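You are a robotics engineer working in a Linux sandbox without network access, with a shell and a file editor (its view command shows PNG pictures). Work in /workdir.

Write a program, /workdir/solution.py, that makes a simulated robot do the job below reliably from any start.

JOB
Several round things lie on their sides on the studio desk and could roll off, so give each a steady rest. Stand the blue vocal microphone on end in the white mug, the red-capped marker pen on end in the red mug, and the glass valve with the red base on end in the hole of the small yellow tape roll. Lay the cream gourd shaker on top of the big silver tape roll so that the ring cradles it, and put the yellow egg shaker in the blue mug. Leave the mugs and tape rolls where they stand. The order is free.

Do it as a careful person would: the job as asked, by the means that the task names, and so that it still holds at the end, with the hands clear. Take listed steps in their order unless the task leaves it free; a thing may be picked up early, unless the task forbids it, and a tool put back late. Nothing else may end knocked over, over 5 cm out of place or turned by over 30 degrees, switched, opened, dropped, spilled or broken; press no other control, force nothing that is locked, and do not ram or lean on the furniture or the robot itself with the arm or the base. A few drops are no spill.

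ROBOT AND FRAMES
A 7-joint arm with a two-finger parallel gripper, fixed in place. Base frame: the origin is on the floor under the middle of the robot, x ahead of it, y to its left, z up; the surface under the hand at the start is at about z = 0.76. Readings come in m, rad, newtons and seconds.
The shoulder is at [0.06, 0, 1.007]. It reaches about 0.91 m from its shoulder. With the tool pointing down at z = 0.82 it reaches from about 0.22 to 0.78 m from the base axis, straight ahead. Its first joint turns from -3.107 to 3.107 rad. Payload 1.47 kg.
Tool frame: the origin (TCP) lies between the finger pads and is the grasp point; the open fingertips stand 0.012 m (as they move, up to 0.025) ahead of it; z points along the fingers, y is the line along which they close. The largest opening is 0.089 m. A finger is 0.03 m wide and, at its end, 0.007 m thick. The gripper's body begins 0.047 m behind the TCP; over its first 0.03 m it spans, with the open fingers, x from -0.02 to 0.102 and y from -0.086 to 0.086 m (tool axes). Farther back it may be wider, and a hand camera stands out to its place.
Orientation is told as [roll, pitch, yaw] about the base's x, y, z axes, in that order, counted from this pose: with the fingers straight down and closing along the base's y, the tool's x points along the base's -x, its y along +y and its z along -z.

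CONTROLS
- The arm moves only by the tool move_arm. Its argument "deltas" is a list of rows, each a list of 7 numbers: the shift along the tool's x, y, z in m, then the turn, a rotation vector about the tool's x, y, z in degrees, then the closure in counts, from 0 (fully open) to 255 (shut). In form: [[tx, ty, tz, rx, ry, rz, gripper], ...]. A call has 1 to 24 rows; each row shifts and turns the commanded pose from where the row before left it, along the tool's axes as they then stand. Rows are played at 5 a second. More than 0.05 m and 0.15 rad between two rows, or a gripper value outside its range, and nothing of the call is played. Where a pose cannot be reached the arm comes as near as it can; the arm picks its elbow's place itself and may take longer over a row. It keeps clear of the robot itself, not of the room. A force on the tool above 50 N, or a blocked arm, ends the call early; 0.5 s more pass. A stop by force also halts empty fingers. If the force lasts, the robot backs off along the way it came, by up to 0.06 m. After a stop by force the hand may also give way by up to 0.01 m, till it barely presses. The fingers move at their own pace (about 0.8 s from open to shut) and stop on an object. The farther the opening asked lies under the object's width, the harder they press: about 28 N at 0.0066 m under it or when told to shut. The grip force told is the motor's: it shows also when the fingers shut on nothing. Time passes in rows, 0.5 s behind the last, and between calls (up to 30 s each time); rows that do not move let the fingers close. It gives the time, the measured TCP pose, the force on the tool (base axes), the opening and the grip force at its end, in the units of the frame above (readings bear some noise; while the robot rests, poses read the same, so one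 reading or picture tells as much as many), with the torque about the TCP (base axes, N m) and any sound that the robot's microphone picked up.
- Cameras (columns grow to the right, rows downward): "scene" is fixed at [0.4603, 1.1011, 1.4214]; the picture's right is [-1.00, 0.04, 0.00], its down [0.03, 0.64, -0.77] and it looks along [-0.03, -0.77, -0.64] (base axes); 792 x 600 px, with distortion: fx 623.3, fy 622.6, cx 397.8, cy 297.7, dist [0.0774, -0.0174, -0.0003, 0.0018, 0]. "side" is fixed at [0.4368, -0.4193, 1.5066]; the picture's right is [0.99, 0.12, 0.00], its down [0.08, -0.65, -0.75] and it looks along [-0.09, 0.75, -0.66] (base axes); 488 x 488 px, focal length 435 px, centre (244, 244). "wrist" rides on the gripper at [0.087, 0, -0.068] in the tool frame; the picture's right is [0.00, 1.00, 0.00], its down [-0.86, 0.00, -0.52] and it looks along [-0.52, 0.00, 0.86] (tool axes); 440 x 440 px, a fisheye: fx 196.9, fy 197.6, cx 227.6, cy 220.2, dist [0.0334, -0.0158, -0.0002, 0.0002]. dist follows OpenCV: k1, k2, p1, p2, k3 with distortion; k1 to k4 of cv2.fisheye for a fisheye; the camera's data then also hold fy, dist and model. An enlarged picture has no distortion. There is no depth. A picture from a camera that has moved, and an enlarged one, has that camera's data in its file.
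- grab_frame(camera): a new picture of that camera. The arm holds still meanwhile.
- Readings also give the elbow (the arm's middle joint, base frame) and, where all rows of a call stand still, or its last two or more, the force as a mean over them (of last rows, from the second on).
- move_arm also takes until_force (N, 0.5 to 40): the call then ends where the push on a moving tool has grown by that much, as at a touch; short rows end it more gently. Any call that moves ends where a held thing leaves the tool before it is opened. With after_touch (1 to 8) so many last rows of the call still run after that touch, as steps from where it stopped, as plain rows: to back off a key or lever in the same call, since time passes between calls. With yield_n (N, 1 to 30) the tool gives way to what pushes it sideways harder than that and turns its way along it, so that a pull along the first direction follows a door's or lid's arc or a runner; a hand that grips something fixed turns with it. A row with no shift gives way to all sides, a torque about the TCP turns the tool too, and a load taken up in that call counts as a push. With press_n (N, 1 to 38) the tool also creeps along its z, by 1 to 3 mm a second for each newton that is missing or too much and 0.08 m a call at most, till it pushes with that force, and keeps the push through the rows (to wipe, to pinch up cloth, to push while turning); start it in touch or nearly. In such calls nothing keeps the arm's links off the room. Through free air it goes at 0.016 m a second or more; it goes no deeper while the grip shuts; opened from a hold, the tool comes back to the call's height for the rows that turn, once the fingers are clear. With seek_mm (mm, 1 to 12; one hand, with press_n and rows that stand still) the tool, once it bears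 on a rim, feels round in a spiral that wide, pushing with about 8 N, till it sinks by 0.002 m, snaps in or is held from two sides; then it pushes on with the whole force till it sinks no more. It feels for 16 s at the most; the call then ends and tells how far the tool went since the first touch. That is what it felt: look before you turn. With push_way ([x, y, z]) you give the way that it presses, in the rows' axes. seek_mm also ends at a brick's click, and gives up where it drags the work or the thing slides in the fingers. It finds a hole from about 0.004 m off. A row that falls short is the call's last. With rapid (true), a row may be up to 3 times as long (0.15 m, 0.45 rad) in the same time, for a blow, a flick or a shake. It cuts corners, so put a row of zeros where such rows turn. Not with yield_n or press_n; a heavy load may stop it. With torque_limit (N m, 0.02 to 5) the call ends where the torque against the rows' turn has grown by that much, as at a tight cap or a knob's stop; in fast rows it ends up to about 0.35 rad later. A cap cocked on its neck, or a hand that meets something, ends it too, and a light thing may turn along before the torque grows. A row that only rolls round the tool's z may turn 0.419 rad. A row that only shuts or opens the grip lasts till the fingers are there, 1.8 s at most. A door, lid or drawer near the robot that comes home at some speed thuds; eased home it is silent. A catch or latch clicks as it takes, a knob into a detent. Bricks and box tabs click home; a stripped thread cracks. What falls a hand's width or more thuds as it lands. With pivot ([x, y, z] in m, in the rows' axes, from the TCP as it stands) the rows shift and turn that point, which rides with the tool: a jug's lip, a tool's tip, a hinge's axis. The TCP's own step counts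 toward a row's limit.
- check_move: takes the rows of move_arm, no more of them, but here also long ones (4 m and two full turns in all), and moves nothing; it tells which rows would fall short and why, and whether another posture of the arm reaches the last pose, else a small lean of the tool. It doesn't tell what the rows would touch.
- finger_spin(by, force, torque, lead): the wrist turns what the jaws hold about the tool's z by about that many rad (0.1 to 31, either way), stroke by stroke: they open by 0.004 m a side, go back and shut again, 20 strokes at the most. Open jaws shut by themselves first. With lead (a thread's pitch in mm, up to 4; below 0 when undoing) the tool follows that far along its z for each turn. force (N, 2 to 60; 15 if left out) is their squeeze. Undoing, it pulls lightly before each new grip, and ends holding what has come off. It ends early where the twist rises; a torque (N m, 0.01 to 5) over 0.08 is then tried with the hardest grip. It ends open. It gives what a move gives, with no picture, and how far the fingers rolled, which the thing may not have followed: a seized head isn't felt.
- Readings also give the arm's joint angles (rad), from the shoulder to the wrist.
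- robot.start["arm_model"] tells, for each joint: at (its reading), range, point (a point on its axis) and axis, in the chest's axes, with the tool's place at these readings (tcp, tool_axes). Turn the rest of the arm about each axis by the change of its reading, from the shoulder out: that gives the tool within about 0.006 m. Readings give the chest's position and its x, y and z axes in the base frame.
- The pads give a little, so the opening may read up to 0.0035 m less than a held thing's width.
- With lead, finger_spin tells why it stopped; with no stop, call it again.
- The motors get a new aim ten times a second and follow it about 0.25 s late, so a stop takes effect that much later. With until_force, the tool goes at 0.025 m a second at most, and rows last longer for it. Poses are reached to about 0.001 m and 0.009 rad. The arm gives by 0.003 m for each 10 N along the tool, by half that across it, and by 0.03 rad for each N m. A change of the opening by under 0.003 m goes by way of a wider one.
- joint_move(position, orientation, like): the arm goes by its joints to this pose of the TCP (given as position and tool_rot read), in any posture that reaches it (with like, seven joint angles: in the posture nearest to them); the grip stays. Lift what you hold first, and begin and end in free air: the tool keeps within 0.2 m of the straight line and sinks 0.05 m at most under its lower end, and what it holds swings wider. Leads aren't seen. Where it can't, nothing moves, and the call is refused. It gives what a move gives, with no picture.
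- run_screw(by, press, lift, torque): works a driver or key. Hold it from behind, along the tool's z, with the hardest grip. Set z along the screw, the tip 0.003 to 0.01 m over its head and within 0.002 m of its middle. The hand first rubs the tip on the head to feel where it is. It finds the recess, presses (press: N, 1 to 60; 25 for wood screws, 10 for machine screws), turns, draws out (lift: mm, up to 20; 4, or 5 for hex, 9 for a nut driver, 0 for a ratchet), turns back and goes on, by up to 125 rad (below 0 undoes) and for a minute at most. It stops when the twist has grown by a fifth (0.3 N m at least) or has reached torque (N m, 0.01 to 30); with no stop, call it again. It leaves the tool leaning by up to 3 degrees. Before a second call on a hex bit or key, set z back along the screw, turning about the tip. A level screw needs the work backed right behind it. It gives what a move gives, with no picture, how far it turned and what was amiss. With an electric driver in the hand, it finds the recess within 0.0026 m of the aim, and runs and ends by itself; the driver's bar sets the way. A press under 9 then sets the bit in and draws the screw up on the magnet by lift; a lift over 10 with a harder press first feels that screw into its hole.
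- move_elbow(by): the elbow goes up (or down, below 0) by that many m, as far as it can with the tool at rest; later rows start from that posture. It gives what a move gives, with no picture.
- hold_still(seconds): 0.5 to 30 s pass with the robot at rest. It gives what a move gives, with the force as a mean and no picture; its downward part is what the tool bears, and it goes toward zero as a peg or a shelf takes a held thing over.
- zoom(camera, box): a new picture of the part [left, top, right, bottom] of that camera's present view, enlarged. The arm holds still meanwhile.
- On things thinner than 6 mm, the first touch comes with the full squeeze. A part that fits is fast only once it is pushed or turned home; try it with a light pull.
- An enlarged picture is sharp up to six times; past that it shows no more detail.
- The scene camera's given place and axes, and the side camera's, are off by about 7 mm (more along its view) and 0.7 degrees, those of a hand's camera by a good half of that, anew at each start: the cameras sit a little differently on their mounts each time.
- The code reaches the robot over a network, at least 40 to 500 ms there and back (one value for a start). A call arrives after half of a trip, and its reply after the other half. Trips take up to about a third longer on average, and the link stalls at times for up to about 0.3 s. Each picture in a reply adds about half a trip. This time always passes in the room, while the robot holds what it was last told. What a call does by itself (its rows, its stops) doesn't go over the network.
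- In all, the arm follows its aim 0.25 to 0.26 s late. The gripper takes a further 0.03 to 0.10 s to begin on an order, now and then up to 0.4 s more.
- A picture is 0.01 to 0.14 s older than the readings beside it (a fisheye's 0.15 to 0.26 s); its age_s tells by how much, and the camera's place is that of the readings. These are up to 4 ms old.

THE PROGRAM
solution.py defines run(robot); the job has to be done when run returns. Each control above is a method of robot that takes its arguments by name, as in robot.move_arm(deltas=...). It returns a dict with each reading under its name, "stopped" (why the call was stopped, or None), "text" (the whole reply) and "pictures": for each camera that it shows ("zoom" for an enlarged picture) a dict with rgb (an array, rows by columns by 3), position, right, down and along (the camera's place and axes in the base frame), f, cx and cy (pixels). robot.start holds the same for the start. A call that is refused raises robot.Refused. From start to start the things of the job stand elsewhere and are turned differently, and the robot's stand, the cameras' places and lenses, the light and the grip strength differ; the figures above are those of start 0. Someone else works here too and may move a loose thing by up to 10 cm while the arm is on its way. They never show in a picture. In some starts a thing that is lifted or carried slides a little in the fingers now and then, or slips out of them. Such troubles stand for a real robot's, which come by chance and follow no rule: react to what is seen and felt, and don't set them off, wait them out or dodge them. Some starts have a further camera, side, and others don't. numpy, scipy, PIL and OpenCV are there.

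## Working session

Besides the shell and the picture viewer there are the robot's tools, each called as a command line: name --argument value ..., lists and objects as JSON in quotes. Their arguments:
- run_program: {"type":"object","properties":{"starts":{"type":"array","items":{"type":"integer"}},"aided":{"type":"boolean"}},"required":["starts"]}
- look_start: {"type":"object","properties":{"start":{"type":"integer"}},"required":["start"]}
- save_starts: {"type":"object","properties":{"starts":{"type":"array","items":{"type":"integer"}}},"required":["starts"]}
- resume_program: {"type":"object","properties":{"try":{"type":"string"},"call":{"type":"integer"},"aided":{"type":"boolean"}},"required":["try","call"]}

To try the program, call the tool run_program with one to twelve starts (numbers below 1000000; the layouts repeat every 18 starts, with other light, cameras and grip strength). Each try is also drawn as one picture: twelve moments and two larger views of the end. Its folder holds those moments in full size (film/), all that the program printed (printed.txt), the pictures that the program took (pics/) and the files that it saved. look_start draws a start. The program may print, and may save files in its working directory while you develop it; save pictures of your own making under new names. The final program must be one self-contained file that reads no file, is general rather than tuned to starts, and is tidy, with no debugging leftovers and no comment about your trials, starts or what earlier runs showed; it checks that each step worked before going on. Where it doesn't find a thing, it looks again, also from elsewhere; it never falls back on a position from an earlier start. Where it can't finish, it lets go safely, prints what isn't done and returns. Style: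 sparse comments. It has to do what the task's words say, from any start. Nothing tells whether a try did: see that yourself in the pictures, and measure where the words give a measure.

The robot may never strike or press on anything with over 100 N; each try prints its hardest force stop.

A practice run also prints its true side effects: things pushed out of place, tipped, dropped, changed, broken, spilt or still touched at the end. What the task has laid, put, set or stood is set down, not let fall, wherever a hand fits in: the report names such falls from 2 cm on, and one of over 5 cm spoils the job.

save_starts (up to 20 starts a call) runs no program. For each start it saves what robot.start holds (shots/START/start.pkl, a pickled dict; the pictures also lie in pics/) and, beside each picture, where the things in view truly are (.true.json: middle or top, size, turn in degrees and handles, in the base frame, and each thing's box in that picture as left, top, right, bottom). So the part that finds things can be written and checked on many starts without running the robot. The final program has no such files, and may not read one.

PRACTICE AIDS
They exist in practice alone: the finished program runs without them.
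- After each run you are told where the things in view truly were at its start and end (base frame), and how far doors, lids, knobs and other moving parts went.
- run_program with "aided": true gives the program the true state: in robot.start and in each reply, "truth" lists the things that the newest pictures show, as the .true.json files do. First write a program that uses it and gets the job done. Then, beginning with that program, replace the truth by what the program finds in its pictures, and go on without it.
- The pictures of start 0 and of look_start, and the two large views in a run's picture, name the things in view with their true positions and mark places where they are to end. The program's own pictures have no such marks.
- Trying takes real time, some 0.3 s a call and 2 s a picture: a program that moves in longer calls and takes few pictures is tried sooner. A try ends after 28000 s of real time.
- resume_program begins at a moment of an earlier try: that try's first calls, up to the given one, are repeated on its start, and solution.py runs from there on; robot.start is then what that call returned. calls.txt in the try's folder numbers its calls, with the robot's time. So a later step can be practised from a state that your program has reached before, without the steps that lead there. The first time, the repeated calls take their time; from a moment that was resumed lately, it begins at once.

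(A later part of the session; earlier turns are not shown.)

```bash
cd /workdir; cat src/g_arm.py src/h_eyes.py; sed -n 1,270p src/i_job.py
```

```text
# ---------------------------------------------------------------- moving

class Arm:
    def __init__(self, robot):
        self.robot, self.chain, self.closure = robot, Chain(robot.start), 0
        self.note(robot.start)

    def note(self, reply):
        self.p = np.array(reply["position"])
        self.R = Rotation.from_euler("xyz", reply["tool_rot"]).as_matrix() @ TOOL_DOWN
        self.q, self.width, self.force = np.array(reply["joint angles"]), reply["grip_width"], reply["force"]

    def order(self, control, **arguments):
        try:
            reply = control(**arguments)
        except self.robot.Refused as refusal:
            return str(refusal)
        self.note(reply)
        return reply["stopped"]

    def follow(self, poses, **options):
        """Moves through poses that lie close together; tells why, if it stopped early."""
        for first in range(0, len(poses), 24):
            part = poses[first:first + 24]
            rows = [[*((p1 - p0) @ R0).tolist(), *Rotation.from_matrix(R0.T @ R1).as_rotvec(degrees=True).tolist(),
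                     self.closure] for (p0, R0), (p1, R1) in zip([(self.p, self.R)] + part, part)]
            stopped = self.order(self.robot.move_arm, deltas=rows, **options)
            if stopped or norm(self.p - part[-1][0]) > 0.012:
                return stopped or "fell short"
        return None

    def line(self, p, R=None, step=0.03, **options):
        shift, twist = p - self.p, Rotation.from_matrix(np.eye(3) if R is None else R @ self.R.T).as_rotvec()
        count = int(max(norm(shift) / step, norm(twist) / max(3.5 * step, 0.02))) + 1
        return self.follow([(self.p + t * shift, turn(t * twist) @ self.R) for t in np.arange(1, count + 1) / count],
                           **options)

    def settle(self, p, R):
        """Goes to a pose nearby, and then takes out what the arm fell short by."""
        for _ in range(3):
            stopped = self.line(p, R, step=0.005, until_force=10)
            if stopped or (norm(p - self.p) < 0.001 and np.abs(R - self.R).max() < 0.008):
                return stopped
        return None

    def jump(self, goal):
        """Lets the arm go to a posture by its joints; where it refuses, leads the tool along the same way."""
        p, R = self.chain.forward(np.linspace(self.q, goal, int(np.abs(goal - self.q).sum() / 0.045) + 2))[:2]
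        with warnings.catch_warnings(action="ignore"):   # a level tool has no unique roll and yaw
            angles = Rotation.from_matrix(R[-1] @ TOOL_DOWN).as_euler("xyz")
        try:
            reply = self.robot.joint_move(position=p[-1].tolist(), orientation=angles.tolist(), like=goal.tolist())
        except self.robot.Refused:
            return self.follow(list(zip(p[1:], R[1:])))
        self.note(reply)
        return reply["stopped"]

    def press_down(self, **options):
        return self.order(self.robot.move_arm, deltas=[[0, 0, 0, 0, 0, 0, self.closure]] * 6,
                          push_way=(-UP @ self.R).tolist(), **options)

    def fingers(self, width):
        self.closure = int(np.clip((WIDEST - width) / 0.000348, 0, 255))
        self.order(self.robot.move_arm, deltas=[[0, 0, 0, 0, 0, 0, self.closure]])

    def rest(self, seconds=0.5):
        self.order(self.robot.hold_still, seconds=seconds)


# ---------------------------------------------------------------- looking

class Eyes:
    def __init__(self, arm, room):
        self.arm, self.room = arm, room
        shown = arm.robot.start["pictures"]
        self.errors = {camera: np.zeros(6) for camera in shown}
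        self.fixed = [camera for camera in shown if camera != "wrist"]
        self.latest = {camera: self.develop(camera, data) for camera, data in shown.items()}

    def develop(self, camera, data):
        p, R, width = self.arm.p, self.arm.R, self.arm.width
        joints = self.arm.chain.forward(self.arm.q[None])[2][0]
        links = [joints[1], joints[3], joints[5], p - 0.2 * R[:, 2]] if camera != "wrist" else []

        def hides(eye, points, name):
            hidden = hand_hides(p, R, width, eye, points) | self.room.hides(eye, points, name)
            for a, b in zip(links, links[1:]):
                hidden |= rod_hides(a, b, 0.06, eye, points - eye)
            return hidden

        return Picture(data, self.errors[camera], hides)

    def frame(self, camera):
        if camera == "wrist":
            self.arm.rest()   # its pictures lag behind
        self.latest[camera] = self.develop(camera, self.arm.robot.grab_frame(camera=camera)["pictures"][camera])
        return self.latest[camera]

    def close_ups(self, cameras, point, radius):
        """Enlarged pictures of the space around a point; the wrist camera must not have moved since its frame."""
        pictures = []
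        for camera in cameras:
            lens = self.latest[camera]
            uv = lens.project(point)
            half = np.clip(lens.focal[0] * radius / norm(point - lens.position), lens.size[0] / 12, lens.size[1] / 3)
            if lens.covers(uv):
                uv = np.clip(uv, half, lens.size - half)
                try:
                    reply = self.arm.robot.zoom(camera=camera, box=[*(uv - half).tolist(), *(uv + half).tolist()])
                except self.arm.robot.Refused:
                    continue
                pictures.append(self.develop(camera, reply["pictures"]["zoom"]))
        return pictures


# ---------------------------------------------------------------- keeping track of the things

RINGS = [name for name, shape in SHAPES.items() if shape.hollow]
SURE, STILL = 0.42, 0.22   # the least match for a thing in a new place, and for one where it is expected
MOUNT_ERROR = np.array([0.004, 0.004, 0.009, 0.007, 0.007, 0.007])
LOOSE = (np.eye(3), np.array([0.01, 0.01, 0.004, 0.15, 0.15, 0.3]))
SEATED = 0.0045   # a valve that stops shorter of its place than this is on the roll's rim
IN_FINGERS = np.array([0.01, 0.001, 0.01, 0.01, 0.2, 0.01])


def expect(stopped):
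    if stopped:
        raise Trouble(stopped)


def laid_flat(thing):
    centre, axis = thing.shape.lying(thing.centre[:2], np.arctan2(thing.axis[1], thing.axis[0]))
    return Thing(thing.name, centre, axis, thing.score)


def resting_poses(name, target):
    """Centres and axes that a thing may have come to rest with in its target."""
    shape = SHAPES[name]
    if not TASKS[name].stands:
        x, y, yaw = combinations([-0.012, 0, 0.012], [-0.012, 0, 0.012], np.radians(np.arange(0, 360, 20)))
        height = 0.029 if name == "egg" else 0.082
        return target.centre + np.column_stack([x, y, np.full(len(x), height)]), heading(yaw)
    play = target.shape.bore - shape.radius_at(0.0)
    slide, lean, yaw = combinations(np.linspace(0, play, 4), [0, 1], np.radians(np.arange(0, 360, 15)))
    axes = unit((lean * (play + slide))[:, None] * heading(yaw) + 0.095 * UP)
    centres = target.centre + 0.008 * UP - slide[:, None] * heading(yaw) - shape.foot * axes
    return (np.vstack([centres, centres]), np.vstack([axes, -axes])) if name == "pen" else (centres, axes)


def pose_in_target(name, target, pictures):
    """The pose in its target that fits the pictures best; there may be none."""
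    if name != "valve":
        return best_poses(name, *resting_poses(name, target), pictures, LOOSE, 4)[:1]
    leans = grid([-0.4, -0.4], [0.5, 0.5], 0.2).reshape(-1, 2)   # colours alone don't tell these apart
    fits = [fit(Thing(name, target.centre + 0.012 * UP + 0.036 * axis, axis), pictures, 0.008, LOOSE)
            for axis in unit([[*lean, 1] for lean in leans if norm(lean) < 0.5])]
    return [max(fits, key=lambda thing: thing.score)]


def propped_poses(name, middle):
    """Centres and axes of a thing near this point that lies on a tape roll, or has only one end on the desk."""
    shape, steps = SHAPES[name], np.linspace(-0.05, 0.05, 11)
    postures = [(0, SHAPES[roll].top) for roll in RINGS if "roll" in roll]
    for tilt in np.radians([12, 25, 40, 60, 80]):
        postures += [(sign * tilt, shape.top * np.sin(tilt)) for sign in (1, -1)]
    x, y, yaw, k = combinations(steps, steps, np.radians(np.arange(0, 360, 15)), range(len(postures)))
    tilt, lift = np.array(postures)[k].T
    axes = unit(heading(yaw) + np.tan(tilt)[:, None] * UP)
    return level(middle) + np.column_stack([x, y, DESK + shape.rest * np.cos(tilt) + lift]), axes


def is_at_rest(thing, target):
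    task, offset = TASKS[thing.name], thing.centre - target.centre
    if thing.name == "valve":
        return norm(level(offset)) < 0.007 and offset[2] < task.floor + 0.005 and thing.axis[2] > 0.98
    if thing.name == "gourd":
        return norm(level(offset)) < 0.022 and abs(offset[2] - task.floor) < 0.012
    return norm(level(offset)) < target.shape.bore + 0.005 and offset[2] < task.floor + 0.012


class Scout:
    """Moves the empty or laden hand about, and finds out where things are."""

    def __init__(self, robot):
        self.arm, self.room = Arm(robot), Room()
        self.eyes, self.planner = Eyes(self.arm, self.room), Planner(self.arm.chain, self.room)
        self.held, self.done, self.lost = None, set(), set(SHAPES)
        scene = self.eyes.latest["scene"]
        aim = scene.told + scene.told_axes[2] * (DESK - scene.told[2]) / scene.told_axes[2, 2]
        self.bearing = np.arctan2(aim[1], aim[0] - SHOULDER[0])

    def travel(self, goal):
        """Goes to a posture if there is a clear way to it."""
        route = self.planner.route(self.arm.q, goal, self.arm.width, self.held)
        for posture in route or []:
            before, stopped = self.arm.q, self.arm.jump(posture)
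            if stopped and "left the tool" not in stopped:
                self.planner.avoid([self.arm.q, posture])
                self.arm.jump(before)
            expect(stopped)
        return route is not None

    def overview(self, swings, radius=0.47):
        """Wrist pictures from high above the desk."""
        swings = np.array(swings, float)
        p = SHOULDER + radius * heading(self.bearing + 0.4 * swings) + 1.18 * UP
        q, ok = self.arm.chain.inverse(p, tool_axes(0 * p - UP, heading(self.bearing + 1.7 * swings)))
        postures = q[ok] if self.arm.q[6] * q[0, 6] > 0 else q[ok][::-1]
        return [self.eyes.frame("wrist") for posture in postures if self.travel(posture)] or [self.eyes.frame("wrist")]

    def inspect(self, point, distance, name):
        """Yields wrist pictures of a point, each from another side."""
        cost, q, R = self.planner.lookouts(point, distance, self.arm.width, name)
        for _ in range(min(len(q), 4)):
            k = np.argmin(cost + travel(self.arm.q, q))
            cost = cost + 3 * ramp(angle_between(R[:, :, 0], R[k, :, 0]), 2.2, 0)
            if self.travel(q[k]):
                yield self.eyes.frame("wrist")

    def note(self, thing):
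        self.room.things[thing.name] = thing
        self.lost.discard(thing.name)

    def in_hand(self, name):
        return self.held is not None and self.held.name == name

    def candidates(self, name, pictures, middle, span):
        """The best place on the desk for a thing, apart from the others; there may be none."""
        radius = SHAPES[name].radius
        others = [other for other in self.room.things.values()
                  if other.name not in self.done | self.lost | {name} and not self.in_hand(other.name)]

        def free(centres):
            gaps = [norm(level(centres - other.centre)) - other.shape.radius if other.shape.hollow
                    else thing_distance(level(centres) + other.centre[2] * UP, other) for other in others]
            if self.room.inland is not None:
                gaps.append(self.room.look_up(self.room.inland, centres) + 0.5 * radius - 0.001)
            return np.min(gaps + [np.ones(len(centres))], 0) > 0.5 * radius

        return search(name, pictures, middle, span, free)[:1]

    def find(self, name, pictures, middle=None, span=0.13):
        """Looks for a thing where it was and around, and notes where it is if the pictures show it well enough."""
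        known, found = self.room.things.get(name), []
        if known is not None:
            flat = abs(known.centre[2] - DESK - known.shape.rest) < 0.002
            found = [fit(known, pictures, 0.004, ON_DESK if flat else LOOSE)]
        if not found or found[0].score < 0.55:
            for other in self.candidates(name, pictures, known.centre if middle is None else middle, span):
                if not found or other.score > found[0].score + 0.05:
                    found.insert(0, other)
        for thing in found:
            moved = name in self.lost or norm(thing.centre - known.centre) > 0.015
            if thing.score > (SURE if moved else STILL):
                self.note(thing)
                if "mug" in name and moved:
                    self.room.handles[name] = find_handle(thing, pictures)
                return True
        return False

    def refresh(self, pictures):
        """Notices things that someone has moved."""
        for name, thing in list(self.room.things.items()):
            if name in self.done | self.lost or self.in_hand(name):
                continue
            seen = sum(colour_score(name, thing.centre[None], thing.axis[None], picture)[2][0] for picture in pictures)
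            if seen > 0.5 and match(thing, pictures) < 0.28:
                self.find(name, pictures)

    def tune_cameras(self, views):
        """Corrects all camera mounts by the rings in these wrist pictures and in the fixed cameras' latest."""
        rings = [self.room.things[name] for name in RINGS if name not in self.lost]
        sightings = [(view, fit(ring, [view], 0.006)) for view in views for ring in rings]
        for camera in self.eyes.fixed:
            picture = self.eyes.latest[camera]
            sightings += [(picture, seen) for ring in rings
                          for seen in search(ring.name, [picture], ring.centre, 0.05)[:1]]
        sightings = [(picture, ring) for picture, ring in sightings if ring.score > 0.33]
        if sightings:
            spreads = [(error, MOUNT_ERROR * (0.55 if camera == "wrist" else 1))
                       for camera, error in self.eyes.errors.items()]
            self.room.things.update(calibrate(sightings, spreads))

    def survey(self):
        expect(self.arm.line(level(self.arm.p) + max(self.arm.p[2], 1.18) * UP))
        views = self.overview([-1, 0, 1])
        for name in RINGS:
            self.find(name, views, SHOULDER, 1.05)
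        self.tune_cameras(views)
        pictures = views + [self.eyes.latest[camera] for camera in self.eyes.fixed]
        for name in [name for name, ring in self.room.things.items() if match(ring, pictures) < 0.55]:
            del self.room.things[name]
            self.room.handles.pop(name, None)
            self.lost.add(name)
        self.room.map_clutter(wood_map(pictures))
        for name in SHAPES:
            if name in self.lost:
                self.find(name, pictures, SHOULDER, 1.05)
        wood = wood_map(pictures)
        self.room.lamp = find_lamp(wood)
        self.room.map_clutter(wood)
        if "yellow roll" not in self.lost:
            near = list(islice(self.inspect(self.room.things["yellow roll"].centre, 0.22, "yellow roll"), 2))
            self.tune_cameras(views + near)
            pictures += near
        for name in self.room.handles:
            self.room.handles[name] = find_handle(self.room.things[name], pictures)
        for name in [name for name in SHAPES if name in self.lost]:
            if self.seek_out(name):
                self.room.map_clutter(wood)

    def examine(self, name, point):
        """Looks for a thing around a point from close by; it may have come to rest on or in something."""
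        pictures = list(islice(self.inspect(point, 0.25, name), 2)) + self.eyes.close_ups(self.eyes.fixed, point, 0.14)
        if not pictures:
            return False
        flat = self.room.things[name].score if self.find(name, pictures, point) else 0
        if name in TASKS:
            for thing in best_poses(name, *propped_poses(name, point), pictures, LOOSE, 6)[:1]:
                if thing.score > max(flat + 0.06, SURE):
                    self.note(thing)
        return name not in self.lost

    def seek_out(self, name):
        """Looks all over the desk for a thing, from one place after another."""
        self.lost.add(name)
        hints = [replace(self.room.things[name], score=0.3)] if name in self.room.things else []
        for swings, radius in (([0], 0.47), ([-0.7, 0.7], 0.38), ([-1.6, 1.6], 0.45)):
            pictures = self.overview(swings, radius) + [self.eyes.frame(camera) for camera in self.eyes.fixed]
            self.refresh(pictures)
            hints += self.candidates(name, pictures, SHOULDER, 1.05)
            if name in TASKS and TASKS[name].target not in self.lost:
                hints += pose_in_target(name, self.room.things[TASKS[name].target], pictures)
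            hints.sort(key=lambda hint: -hint.score)
            if any(self.examine(name, hint.centre) for hint in hints[:2]):
                return True
            hints = hints[2:]
        return False

    def gauge(self, pictures, margin=0.15):
        """Measures how the held thing sits in the fingers, and tells whether it has slid or turned there.

        A pose far from the known one must match the pictures better by `margin`.
        """
        held, p, R = self.held, self.arm.p, self.arm.R
        pad = np.array([0, 0, fingertip(self.arm.width) - 0.012])
        along, across, twist = combinations(np.linspace(-0.03, 0.03, 13), [-0.007, 0, 0.007],
                                            np.radians(np.arange(-48, 49, 8)))
        turns = turn(twist[:, None] * [0, 1, 0])
        offsets = held.centre - pad + np.outer(along, held.axis) + np.outer(across, np.cross([0, 1, 0], held.axis))
        centres = p + (pad + np.einsum("nij,nj->ni", turns, offsets)) @ R.T
        best = fit(held.in_room(p, R), pictures, 0.004, (R, IN_FINGERS))
        for other in best_poses(held.name, centres, turns @ held.axis @ R.T, pictures, (R, IN_FINGERS), 3)[:1]:
            if other.score > max(best.score + margin, 0.3):
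                best = replace(other, side=best.side)
        if best.score > STILL:
            self.held = best.in_tool(p, R)
            self.note(best)
        return norm(self.held.centre - held.centre) > 0.007 or angle_between(self.held.axis, held.axis) > 0.12

    def spot_in_target(self, name, pictures, least):
        """Looks for a thing in its target; notes where it is, and whether it rests there as it should."""
        target = self.room.things[TASKS[name].target]
        for thing in pose_in_target(name, target, pictures):
            if is_at_rest(thing, target) and thing.score > least:
                self.done.add(name)
            if thing.score > (least if is_at_rest(thing, target) else SURE):
                self.note(thing)
                return True
        return False

    def confirm(self, name, pictures):
        """Whether the thing rests where it should; looks from further sides until that is clear."""
        target = self.room.things[TASKS[name].target]
        spot = target.centre + {"egg": 0.05, "pen": 0.12, "microphone": 0.14}.get(name, TASKS[name].floor) * UP
        self.done.discard(name)
        self.lost.add(name)
        if name != "valve":   # whether that leans shows only from above
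            self.spot_in_target(name, pictures + self.eyes.close_ups(self.eyes.fixed, spot, 0.11), 0.3)
        for view in islice(self.inspect(spot, 0.24, name), 0 if name in self.done else 2):
            self.spot_in_target(name, [view] + self.eyes.close_ups(self.eyes.errors, spot, 0.11), 0.26)
            if name in self.done:
                break
        return name in self.done
```

```bash
cd /workdir; sed -n 270,530p src/i_job.py; cat dev/cases.py; cat dev/t_gauge.py
```

```text
# ---------------------------------------------------------------- the job

class Job(Scout):
    def __init__(self, robot):
        super().__init__(robot)
        self.grip = 0.0   # the opening at which the held thing was last measured
        self.may_spiral = True

    def approach(self, name, regrasp):
        """Goes to just before the best grasp; gives it, and whether it allows to put the thing in its place."""
        for _, grasp, final in self.planner.plans(self.room.things[name], regrasp, np.inf)[:6]:
            self.arm.fingers(grasp.width)
            if self.travel(grasp.q):
                return grasp, final
        raise Trouble(f"no way to take the {name}")

    def locate(self, name):
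        if name in self.lost and not self.seek_out(name):
            raise Trouble(f"the {name} is not to be seen")

    def line_up(self, name, regrasp):
        """Approaches a thing until a last look shows it where the grasp expects it."""
        for _ in range(4):
            planned = self.room.things[name]
            grasp, final = self.approach(name, regrasp)
            pictures = [self.eyes.frame("wrist"), self.eyes.frame("scene")]
            if not (self.find(name, pictures)
                    or self.find(name, self.eyes.close_ups(self.eyes.errors, planned.centre, 0.14))):
                self.lost.add(name)
                raise Trouble(f"the {name} is gone from its place")
            self.refresh(pictures)
            thing = self.room.things[name]
            swivel = np.arcsin(np.cross(planned.axis, thing.axis)[2]) * np.sign(planned.axis @ thing.axis)
            turned = angle_between(planned.axis, thing.axis) if TASKS[name].stands else abs(swivel)
            if norm(thing.centre - planned.centre) < 0.008 and turned < (0.4 if name == "egg" else 0.12):
                change = turn(swivel * UP)
                p, outer, away = (thing.centre + change @ (point - planned.centre)
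                                  for point in (grasp.p, grasp.outer, grasp.away))
                return replace(grasp, p=p, R=change @ grasp.R, outer=outer, away=away), final
        raise Trouble(f"the {name} does not stay put")

    def pick_up(self, name, regrasp):
        """Takes a thing; tells whether this grasp allows to put it in its place."""
        arm = self.arm
        grasp, final = self.line_up(name, regrasp)
        thing = self.room.things[name]
        expect(arm.settle(grasp.outer, grasp.R))
        arm.line(grasp.p, grasp.R, step=0.005, until_force=8)
        arrived = norm(arm.p - grasp.p) < 0.004
        if arrived:
            arm.fingers(0)
        if not (arrived and -0.007 < arm.width - 2 * thing.shape.radius_at(0.0) < 0.012):
            arm.fingers(grasp.width)
            arm.line(grasp.outer, grasp.R)
            self.lost.add(name)
            raise Trouble(f"the fingers missed the {name}" if arrived else f"the way to the {name} is blocked")
        held = thing.in_tool(arm.p, arm.R)
        self.held = replace(held, centre=held.centre * [1, 0, 1], axis=unit(held.axis * [1, 0, 1]))
        self.grip = arm.width
        expect(arm.line(grasp.away, grasp.R, step=0.01))
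        self.check_grip(near_desk=True)
        return final

    def holds(self):
        return self.held is not None and self.arm.width > 0.5 * self.held.shape.radius

    def check_grip(self, near_desk=False):
        """Fingers that have closed further have the thing only by their tips. It is then set down if that is near."""
        arm, held = self.arm, self.held
        if not self.holds():
            raise Trouble(f"the {held.name} slipped out")
        if arm.width > self.grip - {"gourd": 0.0065, "pen": 0.004}.get(held.name, 0.0022):
            return
        out = unit(UP - held.axis[2] * held.axis)
        reach = ([0, 0, fingertip(arm.width)] - held.centre) @ out + PAD_HALF * abs(out[0])
        beyond = np.sqrt(max(held.shape.radius_at(0.0) ** 2 - (arm.width / 2 - 0.001) ** 2, 0))
        self.held, self.grip = replace(held, centre=held.centre + (reach + beyond) * out), arm.width
        if near_desk or arm.force[2] > 3:
            self.set_down_here()
            raise Trouble(f"the {held.name} slid out to the fingertips")

    def carry(self, destinations):
        """Takes the held thing to just above the best of the destinations that it can get to."""
        arm = self.arm

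        def here(end):
            return norm(end.outer - arm.p) < 0.03 and np.abs(end.R - arm.R).max() < 0.2

        self.check_grip()
        ends = sorted(destinations(self.held, arm.width),
                      key=lambda end: end.cost + 2 * travel(arm.q, end.q) - here(end))
        for end in ends[:2] + ends[2:30:4]:
            if here(end) or self.travel(end.q):
                self.check_grip()
                expect(arm.settle(end.outer, end.R))
                self.note(self.held.in_room(arm.p, arm.R))
                return end
        raise Trouble(f"no way to put the {self.held.name} down")

    def lower(self, end):
        """Lets the held thing down till it touches; tells how far short of its planned place that was."""
        arm, way = self.arm, unit(end.p - end.outer)
        if not arm.line(end.p - 0.013 * way, end.R, step=0.005, until_force=4):
            arm.line(end.p + 0.04 * way, end.R, step=0.0012, until_force=2.5)
        if not self.holds():
            raise Trouble(f"the {self.held.name} slipped out")
        short = (end.p - arm.p) @ way
        self.note(self.held.in_room(arm.p, arm.R))
        return short

    def seat_valve(self, end, short):
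        """Eases the valve in if its base has stopped on the roll's rim; tells how far short it is then."""
        def sunk():
            return short - (self.arm.p - end.p) @ UP

        if not SEATED <= short < 0.015:
            return short
        self.arm.press_down(press_n=9)
        if sunk() < 0.004 and self.may_spiral:
            # A spiral that runs its full course can turn the roll a little, so none follows such a one.
            self.may_spiral = self.arm.press_down(press_n=3, seek_mm=5) is not None
        return 0.0 if sunk() > 0.004 else short - sunk()

    def let_go(self, end):
        arm = self.arm
        self.note(self.held.in_room(arm.p, arm.R))
        self.held = None
        arm.fingers(arm.width + 0.005)
        if end.width > arm.width + 0.003:
            arm.fingers(end.width)
        arm.line(arm.p + end.away - end.p, step=0.01)

    def take_aim(self, margin):
        """Holds the thing over its target, as a last look at both shows them."""
        arm, name, things = self.arm, self.held.name, self.room.things
        target = TASKS[name].target
        end = self.carry(self.planner.placings)
        for _ in range(3):
            spot = (things[name].centre + things[target].centre + 0.05 * UP) / 2
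            pictures = [self.eyes.frame("wrist")] + self.eyes.close_ups(
                self.eyes.fixed, spot, 0.18 if name == "microphone" else 0.13)
            if self.gauge(pictures, margin) and name == "valve":   # its hole leaves no room for doubt
                raise Trouble("the valve has slid in the fingers")
            if not self.find(target, pictures):
                self.find(target, [self.eyes.frame(camera) for camera in self.eyes.errors])
            looked_from, end = arm.p, self.carry(self.planner.placings)
            if norm(arm.p - looked_from) < 0.02:
                break
        return end

    def put_in_place(self):
        name, things = self.held.name, self.room.things
        target = TASKS[name].target
        for margin in (0.15, 0.05, 0.05):
            end = self.take_aim(margin)
            aim, short = things[target].centre, self.lower(end)
            if name == "valve":
                short = self.seat_valve(end, short)
            self.refresh([self.eyes.frame("wrist"), self.eyes.frame("scene")])
            early = {"valve": SEATED, "gourd": 0.013}.get(name, 0.018)
            if -0.036 < short < early and norm(things[target].centre - aim) < 0.015 and self.holds():
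                self.let_go(end)
                return
            expect(self.arm.line(end.outer, end.R, step=0.01))
        self.lost.add(target)
        raise Trouble(f"the {name} does not go into the {target}")

    def lay_down(self):
        name = self.held.name
        self.carry(self.planner.layings)
        self.gauge([self.eyes.frame("wrist")] + self.eyes.close_ups(self.eyes.fixed, self.arm.p, 0.15))
        end = self.carry(self.planner.layings)
        self.lower(end)
        self.let_go(end)
        self.note(laid_flat(self.room.things[name]))
        if not self.find(name, [self.eyes.frame("wrist"), self.eyes.frame("scene")]):
            self.lost.add(name)

    def set_down_here(self):
        """Lowers the hand till what it may still hold touches something, opens it and draws it back."""
        arm = self.arm
        if self.holds() and arm.force[2] < 3:
            arm.line(level(arm.p) + DESK * UP, step=0.003, until_force=3)
        self.note(laid_flat(self.held.in_room(arm.p, arm.R)))
        self.lost.add(self.held.name)
        arm.fingers(min(arm.width + 0.03, 2 * self.held.shape.radius + 0.015))
        self.held = None
        arm.line(arm.p + 0.03 * UP - 0.03 * arm.R[:, 2], step=0.005, until_force=10)

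    def recover(self):
        """After trouble: sets down what the hand still holds, and takes the hand out of the way."""
        arm = self.arm
        arm.rest(1.0)
        with suppress(Trouble, ValueError):
            if self.holds():
                self.check_grip()
                if norm(arm.force) > 5:
                    arm.line(arm.p + 0.015 * unit(arm.force), step=0.003, until_force=10)
                self.lay_down()
        if self.held is not None:
            self.set_down_here()
        with suppress(Trouble, ValueError):
            self.overview([0])

    def stow(self, name, may_wait):
        target = TASKS[name].target
        self.locate(target)
        self.locate(name)
        if is_at_rest(self.room.things[name], self.room.things[target]):
            self.done.add(name)
            return
        if may_wait and not self.planner.plans(self.room.things[name], True, HEMMED_IN_COST):
            return   # until its neighbours are out of the way
        if not self.pick_up(name, regrasp=True):
            self.lay_down()
            self.locate(name)
            self.pick_up(name, regrasp=False)
        self.put_in_place()
        if not self.confirm(name, [self.eyes.frame("wrist")]):
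            raise Trouble(f"the {name} is not seen at rest")

    def attempt(self, step, *arguments):
        try:
            step(*arguments)
        except (Trouble, ValueError) as trouble:
            print(f"Trouble: {trouble}")
            self.recover()
            return False
        return True

    def review(self):
        """Checks once more, with the hand clear, that all that was done still holds."""
        pictures = self.overview([0]) + [self.eyes.frame(camera) for camera in self.eyes.fixed]
        self.refresh(pictures)
        for name in sorted(self.done):
            if match(self.room.things[name], pictures) < 0.35 or name == "valve":
                self.confirm(name, pictures)
        self.overview([0])

    def work(self):
        if not any(self.attempt(self.survey) for _ in range(3)):
            return
        for lap in range(4):
            for name, task in TASKS.items():
                for _ in range(2):
                    if name in self.done or self.attempt(self.stow, name, lap == 0 and task.stands):
                        break
            self.attempt(self.review)
            if self.done == set(TASKS):
                return


def run(robot):
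    job = Job(robot)
    job.work()
    left = [f"the {name} is not at rest with the {task.target}" for name, task in TASKS.items() if name not in job.done]
    print("Not done: " + "; ".join(left) if left else "All five things are at rest.")
import sys; sys.path.insert(0,'/workdir/dev')
from prog import *; import prog; from logs import *; from draw import overlay; from mont import mont
from types import SimpleNamespace as NS
_L={}
def cases(tag):
    C=pickle.load(open(rundir(tag)+'/cases.pkl','rb'))
    for c in C: c['tag']=tag
    return C
def build(c):
    """-> scout-like Job with the case's room, and its pictures"""
    if c['tag'] not in _L: _L[c['tag']]=load_log(c['tag'])
    L=_L[c['tag']]; rob=Replay(L); job=Job(rob)
    for k,e in c['errors'].items():
        if k in job.eyes.errors: job.eyes.errors[k][:]=e
    job.room.things={t[0]:Thing(*t) for t in c['things']}; job.held=c['held'] and Thing(*c['held']); job.done=set(c['done']); job.lost=set(c.get('lost',set(SHAPES)-set(job.room.things)))
    pics=[]
    for i,key,cam,p,R,w,q in c['pics']:
        a=job.arm; a.p,a.R,a.width,a.q=p,R,w,q
        d=L[i][2]['pictures'][key]; pics.append(job.eyes.develop(cam,dict(d,rgb=cv2.imread(d['file'])[...,::-1].copy())))
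        pics[-1].label=cam+('Z' if key=='zoom' else '')
    return job,pics
def show(sel,path='/workdir/v/a.png',size=260,cols=6,per=3):
    ims=[]
    for tag,call,name in sel:
        c=[c for c in cases(tag) if c['call']==call and c['name']==name][-1]; job,pics=build(c); th=Thing(*c['thing']) if c['thing'] else job.room.things[name]
        for p in (pics+[None]*per)[:per]:
            if p is None: ims.append(np.zeros((size,size,3),np.uint8)); continue
            col,_,seen=colour_score(name,th.centre[None],th.axis[None],p)
            ims.append(overlay(p,[th],size,label=f'{call} {p.label} m{match(th,[p]):.2f} c{col[0]:.2f} s{seen[0]:.2f}'))
    mont(ims,cols,path)
import glob
def tags(*runs): return sorted(os.path.basename(d) for r in runs for d in glob.glob(f'/workdir/runs/{r}_*') if os.path.exists(d+'/cases.pkl'))
def true_thing(c):
    """The true pose in a case, where the truth entry determines it."""
    t,n=c['truth'],c['name']
    if not t: return None
    m=np.array(t['centre'],float); y=np.radians(t['yaw']); sh=SHAPES[n]; z0,z1=t['foot_top_z']
    if 'mug' in n: return Thing(n,level(m-0.019*heading(y))+DESK*UP,UP)
    if sh.hollow: return Thing(n,level(m)+DESK*UP,UP)
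    if abs(m[2]-DESK-sh.rest)<0.005: return Thing(n,*sh.lying(m[:2],np.array(y-(0 if n in('gourd','pen') else np.pi/2))))
    if n=='valve' and abs(t['tilt']-90)<2 and z1-z0>0.094: return Thing(n,m+[0,0,0.0003],UP)
def state(tag,call):
    """A Job as it stood at this call (room from the last case before it)."""
    C=cases(tag); c0=[c for c in C if c['call']==10][-1]; job,pics=build(c0); wood=wood_map(pics)
    job.room.lamp=find_lamp(wood); job.room.map_clutter(wood)
    job.room.handles={n:find_handle(t,pics) for n,t in job.room.things.items() if 'mug' in n}
    c=[c for c in C if c['call']<=call][-1]; job.room.things={t[0]:Thing(*t) for t in c['things']}; job.held=c['held'] and Thing(*c['held']); job.done=c['done']
    L=_L[tag]; job.arm.note(next(x[2] for x in L[call::-1] if isinstance(x[2],dict) and 'grip_width' in x[2]))
    return job,L
import sys,time; sys.path.insert(0,'/workdir/dev')
from cases import *
rng=np.random.default_rng(1)
for tag in tags(*sys.argv[1:]):
    seen=set()
    for c in cases(tag):
        if c['kind']!='gauge' or not c['truth']: continue
        n=c['name']; key=(n,len(c['pics']))
        if key in seen: continue
        seen.add(key)
        job,pics=build(c); a=job.arm; prior=Thing(n,c['args'][0],c['args'][1],0,c['args'][2]); T=np.array(c['truth']['centre'])
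        def go(prior,pics):
            job.held=prior; job.gauge(pics); return job.held
        ref=go(prior,pics); out=f"{tag[4:]} {c['call']} {n[:5]} {ref.score:.2f} e{norm(ref.in_room(a.p,a.R).centre-T)*1000:.0f} d{np.degrees(angle_between(ref.axis,prior.axis)):.0f} |"
        few=[p for p in pics if not p.label.startswith('side')]
        h=go(prior,few); out+=f" noside {h.score:.2f} {norm(h.centre-ref.centre)*1000:.0f}/{np.degrees(angle_between(h.axis,ref.axis)):.0f} |"
        pad=np.array([0,0,fingertip(a.width)-0.012])
        for d,tw,ps in ((0.007,0,few),(0.015,8,few),(0.004,20,few),(0.012,14,pics)):
            M=turn(np.radians(tw)*rng.choice([-1,1])*np.array([0,1.,0])); way=unit(ref.axis*rng.choice([-1,1])+0.3*rng.normal()*np.cross([0,1,0],ref.axis))
            h=go(replace(ref,centre=pad+M@(ref.centre+d*way-pad),axis=M@ref.axis),ps)
            e,an=norm(h.centre-ref.centre)*1000,np.degrees(angle_between(h.axis,ref.axis))
            out+=f" {e:.0f}/{an:.0f}"+('!' if e>4 or (an>4 and n!='egg') else '')
        print(out,flush=True)
```

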